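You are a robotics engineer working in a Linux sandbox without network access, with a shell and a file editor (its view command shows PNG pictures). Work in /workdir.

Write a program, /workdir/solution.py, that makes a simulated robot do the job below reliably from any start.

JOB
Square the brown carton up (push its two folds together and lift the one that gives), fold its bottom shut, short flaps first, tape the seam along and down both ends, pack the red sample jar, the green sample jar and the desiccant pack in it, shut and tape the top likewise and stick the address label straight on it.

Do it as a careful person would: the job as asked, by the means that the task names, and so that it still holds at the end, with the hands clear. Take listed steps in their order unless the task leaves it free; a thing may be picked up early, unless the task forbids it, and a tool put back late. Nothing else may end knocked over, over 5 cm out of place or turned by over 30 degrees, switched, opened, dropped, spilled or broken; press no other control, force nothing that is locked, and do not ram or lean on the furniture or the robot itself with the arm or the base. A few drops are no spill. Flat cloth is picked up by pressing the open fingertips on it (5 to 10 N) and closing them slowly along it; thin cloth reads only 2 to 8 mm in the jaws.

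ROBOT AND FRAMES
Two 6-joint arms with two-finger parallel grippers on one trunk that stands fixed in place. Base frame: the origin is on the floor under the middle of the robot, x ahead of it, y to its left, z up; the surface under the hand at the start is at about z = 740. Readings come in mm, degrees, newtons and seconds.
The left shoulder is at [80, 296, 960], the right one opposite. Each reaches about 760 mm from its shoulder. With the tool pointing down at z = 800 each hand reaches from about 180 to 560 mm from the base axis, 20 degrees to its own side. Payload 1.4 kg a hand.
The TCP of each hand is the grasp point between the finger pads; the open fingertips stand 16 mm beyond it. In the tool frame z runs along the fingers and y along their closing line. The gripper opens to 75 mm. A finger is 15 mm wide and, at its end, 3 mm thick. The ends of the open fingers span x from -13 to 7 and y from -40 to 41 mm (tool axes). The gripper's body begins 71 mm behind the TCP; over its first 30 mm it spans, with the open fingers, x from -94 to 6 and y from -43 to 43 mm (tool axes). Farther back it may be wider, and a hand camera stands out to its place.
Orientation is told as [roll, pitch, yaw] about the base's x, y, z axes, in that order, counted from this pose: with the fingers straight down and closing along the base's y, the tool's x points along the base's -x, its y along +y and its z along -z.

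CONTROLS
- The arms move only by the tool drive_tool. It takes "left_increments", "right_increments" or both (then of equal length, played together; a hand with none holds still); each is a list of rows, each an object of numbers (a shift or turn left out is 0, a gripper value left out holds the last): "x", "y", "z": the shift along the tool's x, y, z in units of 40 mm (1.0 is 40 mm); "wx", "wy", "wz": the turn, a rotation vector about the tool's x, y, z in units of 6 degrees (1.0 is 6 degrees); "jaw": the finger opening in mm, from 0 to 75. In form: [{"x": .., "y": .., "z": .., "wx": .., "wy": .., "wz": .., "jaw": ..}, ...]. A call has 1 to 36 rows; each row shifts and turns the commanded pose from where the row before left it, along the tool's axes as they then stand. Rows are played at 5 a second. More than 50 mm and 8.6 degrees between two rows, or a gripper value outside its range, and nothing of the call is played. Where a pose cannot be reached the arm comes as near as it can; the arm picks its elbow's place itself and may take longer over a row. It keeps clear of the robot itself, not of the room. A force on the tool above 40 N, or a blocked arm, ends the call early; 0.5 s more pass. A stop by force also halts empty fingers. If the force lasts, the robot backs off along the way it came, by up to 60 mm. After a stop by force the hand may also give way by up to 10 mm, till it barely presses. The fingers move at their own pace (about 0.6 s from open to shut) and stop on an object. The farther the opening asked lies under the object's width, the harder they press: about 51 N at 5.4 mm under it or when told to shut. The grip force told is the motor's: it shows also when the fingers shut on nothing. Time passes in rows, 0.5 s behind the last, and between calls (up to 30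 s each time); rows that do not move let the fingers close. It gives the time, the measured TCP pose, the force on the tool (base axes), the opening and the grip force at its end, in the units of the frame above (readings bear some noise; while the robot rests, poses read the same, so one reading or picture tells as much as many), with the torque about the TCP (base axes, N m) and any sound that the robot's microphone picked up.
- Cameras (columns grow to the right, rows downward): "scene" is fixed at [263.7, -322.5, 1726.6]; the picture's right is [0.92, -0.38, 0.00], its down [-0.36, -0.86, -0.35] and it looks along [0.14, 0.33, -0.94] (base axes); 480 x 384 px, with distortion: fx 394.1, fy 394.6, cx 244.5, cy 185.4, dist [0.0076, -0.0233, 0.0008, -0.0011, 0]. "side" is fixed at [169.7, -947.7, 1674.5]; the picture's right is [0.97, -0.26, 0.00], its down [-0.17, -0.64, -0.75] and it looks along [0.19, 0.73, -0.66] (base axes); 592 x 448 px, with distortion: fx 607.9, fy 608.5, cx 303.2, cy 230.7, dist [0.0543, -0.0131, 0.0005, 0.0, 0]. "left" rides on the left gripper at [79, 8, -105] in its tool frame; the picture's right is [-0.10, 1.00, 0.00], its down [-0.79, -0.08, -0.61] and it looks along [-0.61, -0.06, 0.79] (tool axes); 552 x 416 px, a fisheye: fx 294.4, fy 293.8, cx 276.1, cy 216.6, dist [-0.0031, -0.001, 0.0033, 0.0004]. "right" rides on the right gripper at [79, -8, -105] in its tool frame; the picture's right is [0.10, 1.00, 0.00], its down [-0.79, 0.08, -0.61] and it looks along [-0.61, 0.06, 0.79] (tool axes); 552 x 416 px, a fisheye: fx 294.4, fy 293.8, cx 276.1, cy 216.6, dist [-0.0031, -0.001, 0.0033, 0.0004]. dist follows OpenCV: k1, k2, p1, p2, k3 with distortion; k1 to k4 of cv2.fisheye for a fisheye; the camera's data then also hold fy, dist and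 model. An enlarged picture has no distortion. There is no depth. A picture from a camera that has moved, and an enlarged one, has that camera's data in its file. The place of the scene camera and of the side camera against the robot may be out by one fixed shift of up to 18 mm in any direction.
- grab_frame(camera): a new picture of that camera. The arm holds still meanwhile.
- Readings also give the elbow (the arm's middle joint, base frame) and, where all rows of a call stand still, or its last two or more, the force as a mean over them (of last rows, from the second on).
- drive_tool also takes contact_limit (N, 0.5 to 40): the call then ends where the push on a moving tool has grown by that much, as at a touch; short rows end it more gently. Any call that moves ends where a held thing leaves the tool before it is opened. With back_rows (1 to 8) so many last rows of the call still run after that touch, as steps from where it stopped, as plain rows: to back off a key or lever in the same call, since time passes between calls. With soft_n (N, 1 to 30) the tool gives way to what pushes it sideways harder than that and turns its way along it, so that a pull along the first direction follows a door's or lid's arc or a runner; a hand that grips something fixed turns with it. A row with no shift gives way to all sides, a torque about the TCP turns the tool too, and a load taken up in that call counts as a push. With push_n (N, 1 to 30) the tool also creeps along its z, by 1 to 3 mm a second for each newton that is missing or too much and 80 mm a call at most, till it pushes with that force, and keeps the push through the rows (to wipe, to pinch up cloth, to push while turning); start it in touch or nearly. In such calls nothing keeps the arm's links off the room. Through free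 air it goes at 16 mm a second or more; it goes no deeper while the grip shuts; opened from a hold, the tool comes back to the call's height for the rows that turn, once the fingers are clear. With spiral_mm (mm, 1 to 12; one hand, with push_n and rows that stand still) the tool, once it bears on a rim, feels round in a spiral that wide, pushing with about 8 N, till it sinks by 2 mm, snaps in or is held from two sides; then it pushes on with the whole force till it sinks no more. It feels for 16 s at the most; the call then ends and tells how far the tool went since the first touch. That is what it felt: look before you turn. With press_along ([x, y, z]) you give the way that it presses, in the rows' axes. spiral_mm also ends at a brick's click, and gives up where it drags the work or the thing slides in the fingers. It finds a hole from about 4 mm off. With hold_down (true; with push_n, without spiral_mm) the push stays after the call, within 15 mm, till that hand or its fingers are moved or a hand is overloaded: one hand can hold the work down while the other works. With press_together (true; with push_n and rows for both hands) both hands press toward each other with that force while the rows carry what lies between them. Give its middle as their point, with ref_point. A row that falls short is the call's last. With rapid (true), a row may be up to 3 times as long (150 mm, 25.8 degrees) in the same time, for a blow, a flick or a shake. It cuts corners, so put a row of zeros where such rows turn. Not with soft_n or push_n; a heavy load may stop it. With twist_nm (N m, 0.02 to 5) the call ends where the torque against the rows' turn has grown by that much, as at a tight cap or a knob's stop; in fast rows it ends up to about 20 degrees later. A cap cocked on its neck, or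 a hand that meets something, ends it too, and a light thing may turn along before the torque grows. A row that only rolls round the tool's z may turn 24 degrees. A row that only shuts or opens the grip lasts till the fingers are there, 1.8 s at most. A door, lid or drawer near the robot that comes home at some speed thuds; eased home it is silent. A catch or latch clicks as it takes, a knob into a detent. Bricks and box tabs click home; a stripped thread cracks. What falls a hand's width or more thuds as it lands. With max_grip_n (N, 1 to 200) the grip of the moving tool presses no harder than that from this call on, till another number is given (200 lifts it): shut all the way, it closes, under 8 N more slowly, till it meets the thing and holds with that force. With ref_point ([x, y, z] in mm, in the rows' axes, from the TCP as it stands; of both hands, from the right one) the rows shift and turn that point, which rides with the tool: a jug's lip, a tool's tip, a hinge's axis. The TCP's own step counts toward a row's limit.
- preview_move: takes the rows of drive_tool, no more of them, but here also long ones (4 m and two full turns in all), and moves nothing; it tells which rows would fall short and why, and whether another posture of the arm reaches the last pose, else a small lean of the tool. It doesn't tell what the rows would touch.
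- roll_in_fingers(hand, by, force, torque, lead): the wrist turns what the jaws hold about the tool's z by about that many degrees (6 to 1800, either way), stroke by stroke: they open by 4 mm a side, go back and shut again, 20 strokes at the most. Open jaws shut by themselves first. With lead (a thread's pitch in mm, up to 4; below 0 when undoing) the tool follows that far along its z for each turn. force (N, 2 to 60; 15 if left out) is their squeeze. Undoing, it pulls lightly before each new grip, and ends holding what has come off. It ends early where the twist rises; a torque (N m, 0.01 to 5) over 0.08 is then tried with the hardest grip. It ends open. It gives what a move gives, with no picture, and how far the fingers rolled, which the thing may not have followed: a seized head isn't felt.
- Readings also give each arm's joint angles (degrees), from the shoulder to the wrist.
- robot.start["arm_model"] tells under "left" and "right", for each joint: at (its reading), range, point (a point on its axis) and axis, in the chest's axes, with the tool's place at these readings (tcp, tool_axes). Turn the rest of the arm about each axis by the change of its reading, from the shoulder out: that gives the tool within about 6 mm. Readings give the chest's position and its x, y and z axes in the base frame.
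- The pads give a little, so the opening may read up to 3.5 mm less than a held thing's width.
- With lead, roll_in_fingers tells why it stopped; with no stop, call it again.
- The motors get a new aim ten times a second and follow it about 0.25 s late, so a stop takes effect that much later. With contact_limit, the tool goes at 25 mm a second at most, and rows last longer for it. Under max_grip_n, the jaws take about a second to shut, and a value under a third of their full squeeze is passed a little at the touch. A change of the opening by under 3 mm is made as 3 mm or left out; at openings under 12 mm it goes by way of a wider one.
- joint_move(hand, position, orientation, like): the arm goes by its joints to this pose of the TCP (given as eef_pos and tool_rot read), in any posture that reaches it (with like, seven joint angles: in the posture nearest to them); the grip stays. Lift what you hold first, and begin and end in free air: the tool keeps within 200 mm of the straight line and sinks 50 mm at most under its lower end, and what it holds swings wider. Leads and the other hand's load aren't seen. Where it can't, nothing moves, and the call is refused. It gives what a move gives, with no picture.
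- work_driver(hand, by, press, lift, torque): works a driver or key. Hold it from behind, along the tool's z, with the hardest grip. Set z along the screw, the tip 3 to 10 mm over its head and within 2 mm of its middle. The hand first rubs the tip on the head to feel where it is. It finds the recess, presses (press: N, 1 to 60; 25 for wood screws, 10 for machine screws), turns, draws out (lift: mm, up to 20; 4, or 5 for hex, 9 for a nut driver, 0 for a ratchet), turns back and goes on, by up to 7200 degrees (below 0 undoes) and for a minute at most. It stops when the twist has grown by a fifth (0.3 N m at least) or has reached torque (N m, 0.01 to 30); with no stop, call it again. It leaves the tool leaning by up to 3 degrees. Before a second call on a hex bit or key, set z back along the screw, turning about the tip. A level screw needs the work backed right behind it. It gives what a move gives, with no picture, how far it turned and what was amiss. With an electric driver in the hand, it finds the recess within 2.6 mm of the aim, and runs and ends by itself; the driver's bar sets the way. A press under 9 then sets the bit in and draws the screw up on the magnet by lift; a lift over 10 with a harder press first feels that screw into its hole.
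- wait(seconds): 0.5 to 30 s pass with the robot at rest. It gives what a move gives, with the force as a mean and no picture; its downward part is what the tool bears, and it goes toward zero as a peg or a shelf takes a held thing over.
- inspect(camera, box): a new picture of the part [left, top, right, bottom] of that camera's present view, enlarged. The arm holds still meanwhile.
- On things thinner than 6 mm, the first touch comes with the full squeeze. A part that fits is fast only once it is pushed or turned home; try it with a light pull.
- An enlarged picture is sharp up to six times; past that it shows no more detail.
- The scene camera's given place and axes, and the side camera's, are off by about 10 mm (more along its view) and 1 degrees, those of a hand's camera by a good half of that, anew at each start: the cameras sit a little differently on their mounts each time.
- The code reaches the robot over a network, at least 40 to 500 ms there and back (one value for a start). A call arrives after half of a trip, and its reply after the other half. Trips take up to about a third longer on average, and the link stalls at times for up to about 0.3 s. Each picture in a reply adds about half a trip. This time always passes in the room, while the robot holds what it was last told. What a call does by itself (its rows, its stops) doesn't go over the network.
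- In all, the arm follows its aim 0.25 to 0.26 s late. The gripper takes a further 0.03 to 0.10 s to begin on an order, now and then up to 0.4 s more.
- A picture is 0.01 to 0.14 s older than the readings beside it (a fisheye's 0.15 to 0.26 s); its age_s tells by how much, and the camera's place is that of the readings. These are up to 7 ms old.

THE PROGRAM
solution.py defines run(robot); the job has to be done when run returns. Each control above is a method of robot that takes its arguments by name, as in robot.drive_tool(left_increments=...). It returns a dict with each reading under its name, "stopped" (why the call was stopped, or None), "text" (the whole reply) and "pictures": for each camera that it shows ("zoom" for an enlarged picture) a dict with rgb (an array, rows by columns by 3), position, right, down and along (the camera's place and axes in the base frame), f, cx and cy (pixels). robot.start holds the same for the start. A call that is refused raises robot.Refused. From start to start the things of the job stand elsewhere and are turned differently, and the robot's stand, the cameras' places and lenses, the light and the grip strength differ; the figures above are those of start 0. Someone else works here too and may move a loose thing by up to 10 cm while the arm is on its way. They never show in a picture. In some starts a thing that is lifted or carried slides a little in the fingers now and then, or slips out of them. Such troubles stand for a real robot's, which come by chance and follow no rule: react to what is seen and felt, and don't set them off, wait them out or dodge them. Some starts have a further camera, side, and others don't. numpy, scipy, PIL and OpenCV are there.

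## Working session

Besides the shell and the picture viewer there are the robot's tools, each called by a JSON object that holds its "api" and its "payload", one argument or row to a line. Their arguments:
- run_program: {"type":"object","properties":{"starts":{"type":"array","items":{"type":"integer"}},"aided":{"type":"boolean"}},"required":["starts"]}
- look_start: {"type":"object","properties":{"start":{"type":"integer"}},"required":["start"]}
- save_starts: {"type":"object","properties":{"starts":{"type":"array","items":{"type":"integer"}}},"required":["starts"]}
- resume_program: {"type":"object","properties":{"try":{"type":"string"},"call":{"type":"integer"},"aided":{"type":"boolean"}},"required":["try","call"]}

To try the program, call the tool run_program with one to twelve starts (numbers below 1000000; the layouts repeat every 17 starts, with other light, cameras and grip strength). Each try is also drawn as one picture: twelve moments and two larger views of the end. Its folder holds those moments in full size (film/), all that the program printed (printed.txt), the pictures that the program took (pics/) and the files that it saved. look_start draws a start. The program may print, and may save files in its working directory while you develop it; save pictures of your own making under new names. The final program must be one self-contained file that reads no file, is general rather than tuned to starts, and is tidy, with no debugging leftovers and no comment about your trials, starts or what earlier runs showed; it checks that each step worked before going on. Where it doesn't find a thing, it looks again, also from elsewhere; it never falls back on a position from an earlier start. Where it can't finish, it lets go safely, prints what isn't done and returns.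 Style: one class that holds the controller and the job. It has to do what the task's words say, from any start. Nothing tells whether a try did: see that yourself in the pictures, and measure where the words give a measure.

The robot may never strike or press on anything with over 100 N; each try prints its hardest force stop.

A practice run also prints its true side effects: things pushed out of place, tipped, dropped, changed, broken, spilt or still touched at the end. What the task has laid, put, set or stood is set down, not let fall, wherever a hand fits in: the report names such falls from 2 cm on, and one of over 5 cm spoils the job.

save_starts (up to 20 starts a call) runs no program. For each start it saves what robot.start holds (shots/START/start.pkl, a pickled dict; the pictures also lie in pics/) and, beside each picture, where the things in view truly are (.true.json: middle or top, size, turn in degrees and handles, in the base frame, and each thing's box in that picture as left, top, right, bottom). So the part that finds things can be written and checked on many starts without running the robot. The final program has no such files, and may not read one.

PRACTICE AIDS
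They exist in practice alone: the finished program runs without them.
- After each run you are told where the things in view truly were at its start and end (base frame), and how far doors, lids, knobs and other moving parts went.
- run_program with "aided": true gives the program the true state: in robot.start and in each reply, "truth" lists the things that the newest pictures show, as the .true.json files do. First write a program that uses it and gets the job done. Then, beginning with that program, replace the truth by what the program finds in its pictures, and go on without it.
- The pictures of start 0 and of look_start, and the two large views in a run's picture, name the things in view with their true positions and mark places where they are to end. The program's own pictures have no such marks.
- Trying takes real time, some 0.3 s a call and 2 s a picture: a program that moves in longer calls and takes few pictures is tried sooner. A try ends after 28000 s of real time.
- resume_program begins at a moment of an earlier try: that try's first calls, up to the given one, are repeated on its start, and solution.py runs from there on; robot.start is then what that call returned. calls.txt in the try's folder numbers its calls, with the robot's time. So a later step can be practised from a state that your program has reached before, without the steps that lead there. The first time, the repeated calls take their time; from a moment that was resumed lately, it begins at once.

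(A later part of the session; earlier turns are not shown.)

```bash
cd /workdir; wc -l src/*.py dev/*.py; ls runs | tail -5
```

```text
   274 src/a_head.py
   271 src/b_arm.py
   391 src/c_see.py
   207 src/d_erect.py
   262 src/e_close.py
    91 src/f_fill.py
     5 src/z_tail.py
    35 dev/col.py
    52 dev/dry.py
     6 dev/ed.py
    24 dev/fake.py
    60 dev/hz.py
   147 dev/job.py
    65 dev/kin.py
     8 dev/lab.py
    14 dev/mont.py
    26 dev/ov.py
  1501 dev/packer.py
    69 dev/plan.py
   145 dev/rig.py
    80 dev/see.py
    31 dev/vis.py
  3764 total
044_start2
044_start7
045_start13
046_start13
047_start13
```

```bash
cd /workdir; cat src/a_head.py src/b_arm.py
```

```text
"""Erect, pack, tape and label a carton with two soft-jointed arms.

Lengths are in mm, angles in degrees, forces in N, all in the base frame.  A waypoint is
(position, axes, wrench): where the tool is to stand and what it is to exert there.  The joints
are springs, so a wrench is made by commanding them past the waypoint.  A set of boxes is
(centres, axes, half sizes).
"""
import warnings
from functools import partial
from itertools import combinations, product

import cv2
import numpy as np
from scipy.ndimage import map_coordinates
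from scipy.sparse.csgraph import dijkstra
from scipy.spatial.distance import cdist
from scipy.spatial.transform import Rotation

LEFT, RIGHT = HANDS = ('left', 'right')
LYING, INVERTED, UPRIGHT = 'lying', 'inverted', 'upright'
HINGE = {INVERTED: 181.5, UPRIGHT: 104.4}
GOODS = 'red', 'green', 'pack'
TAPING = -35
SLOTS = {'red': (TAPING, 72, 45), 'green': (TAPING, 15, 10), 'pack': (90, 62, 30)}
HOME = np.array([455., -130])
OTHER = {LEFT: RIGHT, RIGHT: LEFT}
SIDE = {LEFT: 1, RIGHT: -1}
SHOULDER = {hand: np.array([60, 300. * SIDE[hand], 960]) for hand in HANDS}
JOINT_LOW = np.array([-148., -88, 2, -88, 2, -118])
JOINT_HIGH = np.array([173., 118, 175, 88, 178, 118])
STIFFNESS = np.array([80., 80, 80, 10, 10, 10])
SAG = np.array([0, 2.5, -1, 5.5, 1.5, 0]) / 1000
DOWN = np.diag([-1., 1, -1])
EX, EY, EZ = np.eye(3)
TIP = np.array([-3., 0, 16])
PARKED = {LEFT: np.array([-25., -4, 106, 66, 34, -79]), RIGHT: np.array([-33., -39, 104, 70, 36, 61])}
BALL = 42
STAND = (np.array([(35., 0, 660), (-55, 0, 1000), (-55, 0, 1600)]), np.array([np.eye(3)] * 3),
         np.array([(125., 450, 200), (35, 35, 400), (130, 170, 250)]))
TABLE = 740.
CARD = 3.4
LENS = np.array([79., 0, -105])
CORNERS = np.array(list(product((-1, 1), repeat=3)))


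def require(condition, otherwise):
    if not condition:
        raise RuntimeError(otherwise)


def vec(*values):
    return np.array(values, float)


def cs(angle):
    return np.cos(np.radians(angle)), np.sin(np.radians(angle))


def rx(angle):
    c, s = cs(angle)
    return np.array([[1, 0, 0], [0, c, -s], [0, s, c]])


def ry(angle):
    c, s = cs(angle)
    return np.array([[c, 0, s], [0, 1, 0], [-s, 0, c]])


def rz(angle):
    c, s = cs(angle)
    return np.array([[c, -s, 0], [s, c, 0], [0, 0, 1]])


def turned(rotvec):
    return Rotation.from_rotvec(np.radians(rotvec)).as_matrix()


def rotvec(axes):
    return np.degrees(Rotation.from_matrix(axes).as_rotvec())


def norm(v):
    return np.linalg.norm(v, axis=-1)


def wrap(angle, period=360):
    return (angle + period / 2) % period - period / 2


def aim(heading, pitch, roll=0):
    """Tool axes that point along a heading, pitched up from straight down."""
    return rz(heading) @ ry(-pitch) @ DOWN @ rz(roll)


def way(point, axes, force=(0, 0, 0), at=TIP, torque=(0, 0, 0)):
    """Waypoint that puts the tool's point `at` on `point` and exerts `force` there."""
    arm = axes @ at
    return point - arm, axes, np.r_[force, np.cross(arm / 1000, force) + torque]


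def spot(place, point):
    """A point given in the frame of a place (x, y, heading) on the table."""
    return vec(*place[:2], TABLE) + np.asarray(point) @ rz(place[2]).T


def moved(place, x, y, turn=0):
    return vec(*spot(place, (x, y, 0))[:2], place[2] + turn)


def local(place, point, axes, force=(0, 0, 0), at=TIP, torque=(0, 0, 0)):
    """A waypoint given in the frame of a place."""
    turn = rz(place[2])
    return way(spot(place, point), turn @ axes, turn @ force, at, turn @ torque)


def shifted(waypoint, shift):
    return (waypoint[0] + shift, *waypoint[1:])


def both(*moments):
    """Each hand's path from a series of moments, which give each hand a waypoint."""
    return {hand: [moment[hand] for moment in moments] for hand in moments[0]}


def box(centre, heading, half):
    return vec(centre), rz(heading)[None], vec(half)


def joined(sets):
    return tuple(map(np.concatenate, zip(*sets)))


def corners(boxes):
    return boxes[0][:, None] + (CORNERS * boxes[2][:, None]) @ boxes[1].transpose(0, 2, 1)


def drum(x, y, radius, low, high):
    return np.array([(x + radius * cs(a)[0], y + radius * cs(a)[1], z) for a in range(0, 360, 18) for z in (low, high)])


def forward(hand, q):
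    """Tool position and axes, and the joints' places and axes."""
    g = -SIDE[hand]
    base = rz(g * q[0])
    shoulder = SHOULDER[hand] + base[:, 0] * 20
    elbow = shoulder + base @ ry(q[1]) @ (0, 0, 264)
    wrist = elbow + base @ ry(q[1] + q[2]) @ (-60, 0, 245)
    bent = base @ ry(q[1] + q[2] + q[3])
    neck = wrist + bent[:, 2] * 74
    axes = bent @ rx(g * (q[4] - 90)) @ rz(g * q[5])
    places = np.array([SHOULDER[hand], shoulder, elbow, wrist, neck, neck])
    pins = np.array([g * EZ, base[:, 1], base[:, 1], base[:, 1], g * bent[:, 0], g * axes[:, 2]])
    return neck + axes @ (44, 0, 166.3), axes, places, pins


def inverse(hand, position, axes):
    """Joint angles for a tool pose, and how many mm of reach are left."""
    g = -SIDE[hand]
    neck = position - axes @ (44, 0, 166.3) - SHOULDER[hand]
    heading = np.degrees(np.arctan2(neck[1], neck[0]))
    local = rz(-heading) @ axes
    pitch = (np.degrees(np.arctan2(local[0, 2], local[2, 2])) + 60) % 360 - 60
    sway = -np.degrees(np.arcsin(np.clip(local[1, 2], -1, 1)))
    rest = (ry(pitch) @ rx(sway)).T @ local
    out, up = np.hypot(*neck[:2]) - 20 - 74 * cs(pitch)[1], neck[2] - 74 * cs(pitch)[0]
    span, fore = np.hypot(out, up), np.hypot(245, 60)
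    bend = np.arccos(np.clip((span ** 2 - 264 ** 2 - fore ** 2) / (2 * 264 * fore), -1, 1))
    lift = np.degrees(np.arctan2(out, up) - np.arctan2(fore * np.sin(bend), 264 + fore * np.cos(bend)))
    elbow = np.degrees(bend + np.arctan2(60, 245))
    roll = np.degrees(np.arctan2(rest[1, 0], rest[0, 0]))
    return vec(g * heading, lift, elbow, pitch - lift - elbow, 90 + g * sway, g * roll), 264 + fore - span


def yielding(hand, q, wrench=np.zeros(6)):
    """Degrees by which the links sag under the hand's weight, and by which the joints give under a wrench."""
    position, axes, places, pins = forward(hand, q)
    levers = np.cross(pins, position - places)
    sag = -SAG * (levers - np.cross(pins, axes @ (36, 0, 100)))[:, 2]
    return sag, np.degrees((levers @ wrench[:3] / 1000 + pins @ wrench[3:]) / STIFFNESS)


def panels(centre, axes, shear, flaps):
    """The carton's twelve boards.  Its x runs along the seam and its z along the tube;
    flaps[end][wall] counts the walls at -y, +x, +y, -x, and end 1 is at +z."""
    slant = vec(-cs(shear)[0], cs(shear)[1], 0) * 80
    corners = [-115 * EX - slant, 115 * EX - slant, 115 * EX + slant, -115 * EX + slant]
    boards = []
    for k in range(4):
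        a, b = corners[k], corners[(k + 1) % 4]
        length, middle, rise = norm(b - a), (a + b) / 2, (50.5, 47)[k % 2]
        along = (b - a) / length
        out = vec(along[1], -along[0], 0)
        boards.append((middle + out * CARD / 2, np.c_[along, out, EZ], (length / 2, CARD / 2, rise)))
        for end, z in enumerate((-EZ, EZ)):
            c, s = cs(flaps[end][k])
            free, face = z * c - out * s, out * c + z * s
            boards.append((middle + z * rise + free * 40 + face * CARD / 2, np.c_[along, face, free],
                           (length / 2 - 3, CARD / 2, 40)))
    centres, frames, halves = map(np.array, zip(*boards))
    return centre + centres @ axes.T, axes @ frames, halves


def distance(points, boxes):
    """Signed distance from each point to the nearest box."""
    over = abs((points[None] - boxes[0][:, None]) @ boxes[1]) - boxes[2][:, None]
    return (norm(np.maximum(over, 0)) + np.minimum(over.max(2), 0)).min(0)


def off_line(points, a, b):
    """Least distance of the points from a line segment."""
    share = np.clip((points - a) @ (b - a) / ((b - a) @ (b - a)), 0, 1)
    return norm(points - a - share[:, None] * (b - a)).min()


def cast(boxes, eye, rays):
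    """How many ray lengths from the eye each ray meets its first box, and which."""
    origin = np.einsum('bi,bij->bj', eye - boxes[0], boxes[1])[:, None]
    local = rays @ boxes[1] + 1e-12
    a, b = (-boxes[2][:, None] - origin) / local, (boxes[2][:, None] - origin) / local
    enter, leave = np.minimum(a, b).max(2), np.maximum(a, b).min(2)
    hits = np.where((enter <= leave) & (enter > 0), enter, np.inf)
    return hits.min(0), hits.argmin(0)


def project(camera, points):
    local = (points - camera['position']) @ camera['axes']
    k = camera.get('dist', np.zeros(5))
    if camera.get('model') == 'fisheye':
        radius = np.maximum(norm(local[..., :2]), 1e-9)
        t = np.arctan2(radius, local[..., 2])
        flat = local[..., :2] * (t * np.polyval([*k[::-1], 1], t * t) / radius)[..., None]
    else:
        flat = np.clip(local[..., :2] / np.maximum(local[..., 2:], 1), -1.5, 1.5)
        x, y = flat[..., 0], flat[..., 1]
        r2 = x * x + y * y
        skew = np.stack([2 * k[2] * x * y + k[3] * (r2 + 2 * x * x), k[2] * (r2 + 2 * y * y) + 2 * k[3] * x * y], -1)
        flat = flat * np.polyval([k[4], k[1], k[0], 1], r2)[..., None] + skew
    return flat * (camera['f'], camera.get('fy', camera['f'])) + (camera['cx'], camera['cy'])


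def sample(image, pixels):
    return map_coordinates(image, [pixels[..., 1], pixels[..., 0]], order=1, cval=np.nan)


def ramp(value, low, high):
    return np.clip((value - low) / (high - low), 0, 1)


def climb(score, x, steps, rounds=5):
    """Pattern search for the highest score."""
    x, best = vec(*x), score(x)
    for level in range(rounds):
        for _ in range(8):
            before = best
            for step in np.diag(steps) / 2 ** level:
                for trial in (x + step, x - step):
                    value = score(trial)
                    if value > best:
                        x, best = trial, value
                        break
            if best == before:
                break
    return x, best


ROLLER, BALANCE = vec(235.5, -32.5, 0), vec(115, 10, 0)
FORWARD, REVERSED = (np.zeros(3), ry(-25) @ DOWN), (35 * EX, rz(180) @ ry(22) @ DOWN)
GUN = np.r_[drum(129.5, 26.5, 54, -29, 29), drum(235.5, -32.5, 12, -29, 29)[::3],
            [(x, y, z) for x, y in ((-60, 0), (100, -30), (160, -40), (200, -45), (225, -5)) for z in (-20, 20)]]
SOLIDS = {'red': [('red', drum(0, 0, 25, 0, 40))], 'green': [('green', drum(0, 0, 25, 0, 40))],
          'gun': [('blue', CORNERS * (62, 11, 14) + (3, -2, 29)), ('orange', drum(129.5, 26.5, 54, 5, 53)),
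                  ('blue', drum(129.5, 26.5, 37, 54, 55))]}


class Packer:
    """The arm controller, the vision and the job."""

    def __init__(self, robot):
        self.robot = robot
        self.reading = robot.start
        self.given = {name: {k: v for k, v in picture.items() if k != 'rgb'} | {'size': picture['rgb'].shape[1::-1]}
                      for name, picture in robot.start['pictures'].items()}
        self.offset = {hand: np.zeros(6) for hand in HANDS}
        self.base = {hand: (SHOULDER[hand], np.eye(3)) for hand in HANDS}
        self.mount = {name: np.zeros(6) for name in (*HANDS, 'scene')}
        self.jaw = {hand: robot.start[hand + '_grip_width'] for hand in HANDS}
        self.load = {hand: np.zeros((0, 3)) for hand in HANDS}
        self.things = {'anything': box((500, 0, TABLE), 0, (400, 700, 80)),
                       'wall': box((400, 700, 1000), 0, (600, 130, 600))}
        self.place, self.packed, self.grasp = {}, [], None
        self.stance, self.carton, self.rival = LYING, None, None
        self.clouds = {}
        self.random = np.random.default_rng(0)
        self.command, self.target = {}, {}
        self.resync()

    # ---- readings and motion

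    def joints(self, hand):
        return np.delete(vec(*self.reading[hand + '_joint angles']), 2)

    def pose(self, hand, q=None):
        """Where the tool truly stands at these joint readings, or now."""
        q = (self.joints(hand) if q is None else q) + self.offset[hand]
        position, axes = forward(hand, q + yielding(hand, q)[0])[:2]
        origin, tilt = self.base[hand]
        return origin + tilt @ (position - SHOULDER[hand]), tilt @ axes

    def point(self, hand, at=TIP):
        position, axes = self.pose(hand)
        return position + axes @ at

    def width(self, hand):
        return self.reading[hand + '_grip_width']

    def miss(self, hand):
        """How far the fingertips are from their waypoint."""
        return norm(self.point(hand) - self.target[hand][0] - self.target[hand][1] @ TIP)

    def resync(self):
        """After a stop the commanded pose of both hands is the measured one."""
        for hand in HANDS:
            self.command[hand] = self.joints(hand)
            self.target[hand] = (*self.pose(hand), np.zeros(6))

    def solve(self, hand, waypoint):
        """Joint command for a waypoint, and its margin to the arm's limits."""
        position, axes, wrench = waypoint
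        origin, tilt = self.base[hand]
        q, spare = inverse(hand, SHOULDER[hand] + (position - origin) @ tilt, tilt.T @ axes)
        sag, give = yielding(hand, q, wrench)
        q = q - sag - self.offset[hand]
        both = np.array([q, q + give])
        return q + give, min((both - JOINT_LOW).min(), (JOINT_HIGH - both).min(), both[:, 2].min() - 20, spare)

    def drive(self, **arguments):
        self.reading = self.robot.drive_tool(**arguments)
        if self.reading['stopped'] or 'out of reach' in self.reading['text']:
            self.resync()
            raise RuntimeError(self.reading['stopped'] or 'a move fell short')

    def play(self, paths, jaw=None):
        """Play equally long lists of joint commands."""
        jaw = jaw if isinstance(jaw, dict) else dict.fromkeys(paths, jaw)
        for first in range(0, len(next(iter(paths.values()))), 36):
            arguments = {}
            for hand, path in paths.items():
                poses = [forward(hand, q)[:2] for q in (self.command[hand], *path[first:first + 36])]
                rows = [dict(zip(('x', 'y', 'z', 'wx', 'wy', 'wz'),
                                 np.r_[(b[0] - a[0]) @ a[1] / 40, rotvec(a[1].T @ b[1]) / 6].tolist()))
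                        for a, b in zip(poses, poses[1:])]
                if jaw.get(hand) is not None:
                    self.jaw[hand] = rows[0]['jaw'] = float(jaw[hand])
                arguments[hand + '_increments'] = rows
                self.command[hand] = path[first:first + 36][-1]
            self.drive(**arguments)

    @staticmethod
    def rows_between(hand, q0, q1, step, turn):
        a, b = forward(hand, q0), forward(hand, q1)
        return max(norm(b[0] - a[0]) / step, norm(rotvec(a[1].T @ b[1])) / turn)

    def move(self, paths, step=15, turn=6, hold=0, jaw=None):
        """Take the hands together through their waypoints along straight lines."""
        paths = {hand: path if isinstance(path, list) else [path] for hand, path in paths.items()}
        commands = {hand: [] for hand in paths}
        for leg in zip(*paths.values()):
            ends = {hand: (self.target[hand], end) for hand, end in zip(paths, leg)}
            count = 1 + int(max(max(norm(b[0] - a[0]) / step, norm(rotvec(a[1].T @ b[1])) / turn,
                                    self.rows_between(hand, self.solve(hand, a)[0], self.solve(hand, b)[0], 2 * step, 6))
                                for hand, (a, b) in ends.items()))
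            for hand, (a, b) in ends.items():
                swing = rotvec(a[1].T @ b[1])
                for f in np.arange(1, count + 1) / count:
                    q, margin = self.solve(hand, (a[0] + (b[0] - a[0]) * f, a[1] @ turned(swing * f),
                                                  a[2] + (b[2] - a[2]) * f))
                    if margin < 0:
                        self.resync_targets()
                        raise RuntimeError(f'the {hand} hand cannot reach {b[0].round()}')
                    commands[hand].append(q)
                self.target[hand] = b
        self.play({hand: path + path[-1:] * hold for hand, path in commands.items()}, jaw)

    def resync_targets(self):
        for hand in HANDS:
            self.target[hand] = (*self.pose(hand, self.command[hand]), np.zeros(6))

    def nudge(self, hand, shift, **options):
        """Move by a shift, and stop pushing."""
        self.move({hand: (self.target[hand][0] + shift, self.target[hand][1], np.zeros(6))}, **options)

    def grip(self, hand, opening, **options):
        self.jaw[hand] = opening
        self.drive(**{hand + '_increments': [{'jaw': float(opening)}] * 2}, **options)

    def pinch_card(self, hand):
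        self.grip(hand, 0)
        require(1.5 < self.width(hand) < 8, 'the flap is not in the fingers')

    # ---- clearance and routes

    def cloud(self, opening):
        """Points on the hand's surface, in the tool frame."""
        opening = 5 * round(opening / 5)
        if opening not in self.clouds:
            points = []
            for z in (16, 6, -6, -18, -32, -45, -58):
                heel = np.interp(-z, [-16, 8, 27, 38, 45], [-8, -33, -57, -79, -100])
                half = opening / 2 + np.interp(-z, [-16, 4, 25, 60], [3, 7, 25, 25])
                points += [(x, y, z) for x in np.linspace(heel, 2, 2 + int(-heel / 22))
                           for y in {half, -half, opening / 2, -opening / 2}]
            points += [(x, y, z) for x in np.linspace(-94, 6, 6) for y in np.linspace(-48, 48, 5) for z in (-71, -101)]
            points += [(33 * cs(a)[0] - 44, 33 * cs(a)[1], z) for z in (-120, -145, -170) for a in range(0, 360, 45)]
            points += [(x, y, z) for x in (65, 95) for y in (-22, 22) for z in (-95, -125)]
            points += [(79 - 100 * f, 0, -115 - 20 * f) for f in np.linspace(0, 1, 6)]
            self.clouds[opening] = np.array(points)
        return self.clouds[opening]

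    def body(self, hand, waypoint=None, q=None, opening=None, skip=0):
        """Points on hand and load, less the last `skip` mm of the fingers; centres of balls that cover
        the arm; and the hand's clearance to its own arm."""
        if q is None:
            q = self.joints(hand) if waypoint is None else self.solve(hand, (*waypoint[:2], np.zeros(6)))[0]
        position, axes = self.pose(hand, q)
        places = forward(hand, q + self.offset[hand])[2]
        cloud = self.cloud(self.jaw[hand] if opening is None else opening)
        cloud = position + np.r_[cloud[cloud[:, 2] <= 16 - skip], self.load[hand]] @ axes.T
        arm = [places[k] + (places[k + 1] - places[k]) * i / n for k, n in ((1, 5), (2, 6), (3, 2)) for i in range(n)]
        own = min(off_line(cloud, places[0] - 100 * EZ, places[0]) - 65, off_line(cloud, *places[1:3]) - 45)
        return cloud, np.array([*arm, places[4]]), own

    @staticmethod
    def apart(a, b):
        """Clearance between two bodies."""
        return min(cdist(a[i], b[j]).min() - BALL * (i + j) for i in (0, 1) for j in (0, 1)) - 8

    @staticmethod
    def gaps(body, things):
        """Clearance of a body to the table, to the robot itself and to each thing."""
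        points, radii = np.r_[body[:2]], np.repeat([0, BALL], [len(body[0]), len(body[1])])
        gaps = [(distance(points, thing) - radii).min() for thing in (STAND, *things)]
        return vec((points[:, 2] - radii).min() - TABLE, min(body[2], gaps[0]), *gaps[1:])

    def route(self, hand, goal, margin=25):
        """Joint waypoints of a free path; near its ends it may be as tight as they are."""
        other = self.body(OTHER[hand])
        start, weight = self.command[hand], vec(8, 8, 6, 4, 3, 2)

        def gaps(q):
            body = self.body(hand, q=q)
            return np.r_[self.gaps(body, self.things.values()), self.apart(body, other)]

        def free(q):
            lengths = norm((q - [start, goal]) * weight)
            if lengths.min() > 25 and ((q < JOINT_LOW + 2).any() or (q > JOINT_HIGH - 2).any() or q[2] < 20):
                return False
            return (gaps(q) >= np.minimum(margin, (ends - 3 + .1 * lengths[:, None]).min(0))).all()

        def clear(path):
            for a, b in zip(path, path[1:]):
                count = int(norm((b - a) * weight) / 20) + 1
                if not all(free(a + (b - a) * (i + 1) / count) for i in self.random.permutation(count)):
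                    return False
            return True

        ends = np.array([gaps(start), gaps(goal)])
        if clear([start, goal]):
            return [start, goal]
        best, shortest = None, np.inf
        for k in range(2500):
            spread = self.random.uniform(30, 150 + k / 3) / weight / 2
            shares = ([self.random.random()], [.1, .9], [0, .5, 1])[k % 3 if k > 300 else k % 2]
            path = [start, *[start + (goal - start) * f + self.random.normal(size=6) * spread for f in shares], goal]
            length = norm(np.diff(path, axis=0) * weight).sum()
            if length < shortest and all(map(free, path[1:-1])) and clear(path):
                best, shortest = path, length
            if best and k > 120:
                return best
        raise RuntimeError(f'no free way for the {hand} hand')

    def transit(self, hand, waypoint, jaw=None, step=40):
        """Go through free air to a waypoint."""
        goal, margin = self.solve(hand, waypoint)
        if margin < 0:
            raise RuntimeError(f'the {hand} hand cannot reach {waypoint[0].round()}')
        if jaw is not None:
            self.jaw[hand] = max(jaw, self.jaw[hand])
        path, commands = self.route(hand, goal), []
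        for a, b in zip(path, path[1:]):
            probe = np.linspace(a, b, 13)
            count = 1 + int(12 * max(self.rows_between(hand, u, v, step, 8) for u, v in zip(probe, probe[1:])))
            commands += [*np.linspace(a, b, count + 1)[1:], b]
        self.target[hand] = waypoint
        self.play({hand: commands}, jaw)

    def room(self, paths, without=('carton',), opening=None, enough=-np.inf):
        """The least reach margin, in degrees, or half clearance along the hands' waypoints."""
        least = min(self.solve(hand, waypoint)[1] for hand, path in paths.items() for waypoint in path)
        things = [boxes for name, boxes in self.things.items() if name not in without]
        for moment in zip(*paths.values()):
            if least < enough:
                break
            bodies = [self.body(hand, waypoint, opening=opening) for hand, waypoint in zip(paths, moment)]
            for body in bodies:
                gaps = self.gaps(body, things)
                least = min(least, gaps[1:].min() / 2, gaps[0] + 18)
            if len(bodies) == 2:
                least = min(least, self.apart(*bodies) / 2)
        return least

    def best(self, options, plan, good=8, least=0, **settings):
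        """The first of the options whose plan has room enough, else the one with the most, else None."""
        best = None
        for option in options:
            room = self.room(plan(option), enough=least, **settings)
            if room > least:
                best, least = option, room
            if least >= good:
                break
        return best

    def choose(self, options, plan, **settings):
        option = self.best(options, plan, **settings)
        require(option is not None, 'no posture fits')
        return option

    def park(self, *hands):
        """Take the hands aside, to where their cameras watch the carton."""
        for hand in hands or sorted(HANDS, key=lambda hand: -self.point(hand)[2]):
            if norm(self.command[hand] - PARKED[hand]) > 1:
                self.transit(hand, (*self.pose(hand, PARKED[hand]), np.zeros(6)))

    def approach(self, waypoints, jaw):
        """Bring the hands up to the carton, and make sure that it is still in its place."""
        for hand, waypoint in waypoints.items():
            self.transit(hand, waypoint, jaw[hand] if isinstance(jaw, dict) else jaw)
        self.glance(*waypoints)

    def anchor(self, hand):
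        """Make the robot's own commanded pose equal to ours."""
        position, axes = forward(hand, self.command[hand])[:2]
        angles = Rotation.from_matrix(axes @ DOWN).as_euler('xyz', degrees=True)
        self.reading = self.robot.joint_move(hand=hand, position=position.tolist(), orientation=angles.tolist(),
                                             like=np.insert(self.command[hand], 2, 0).tolist())
```

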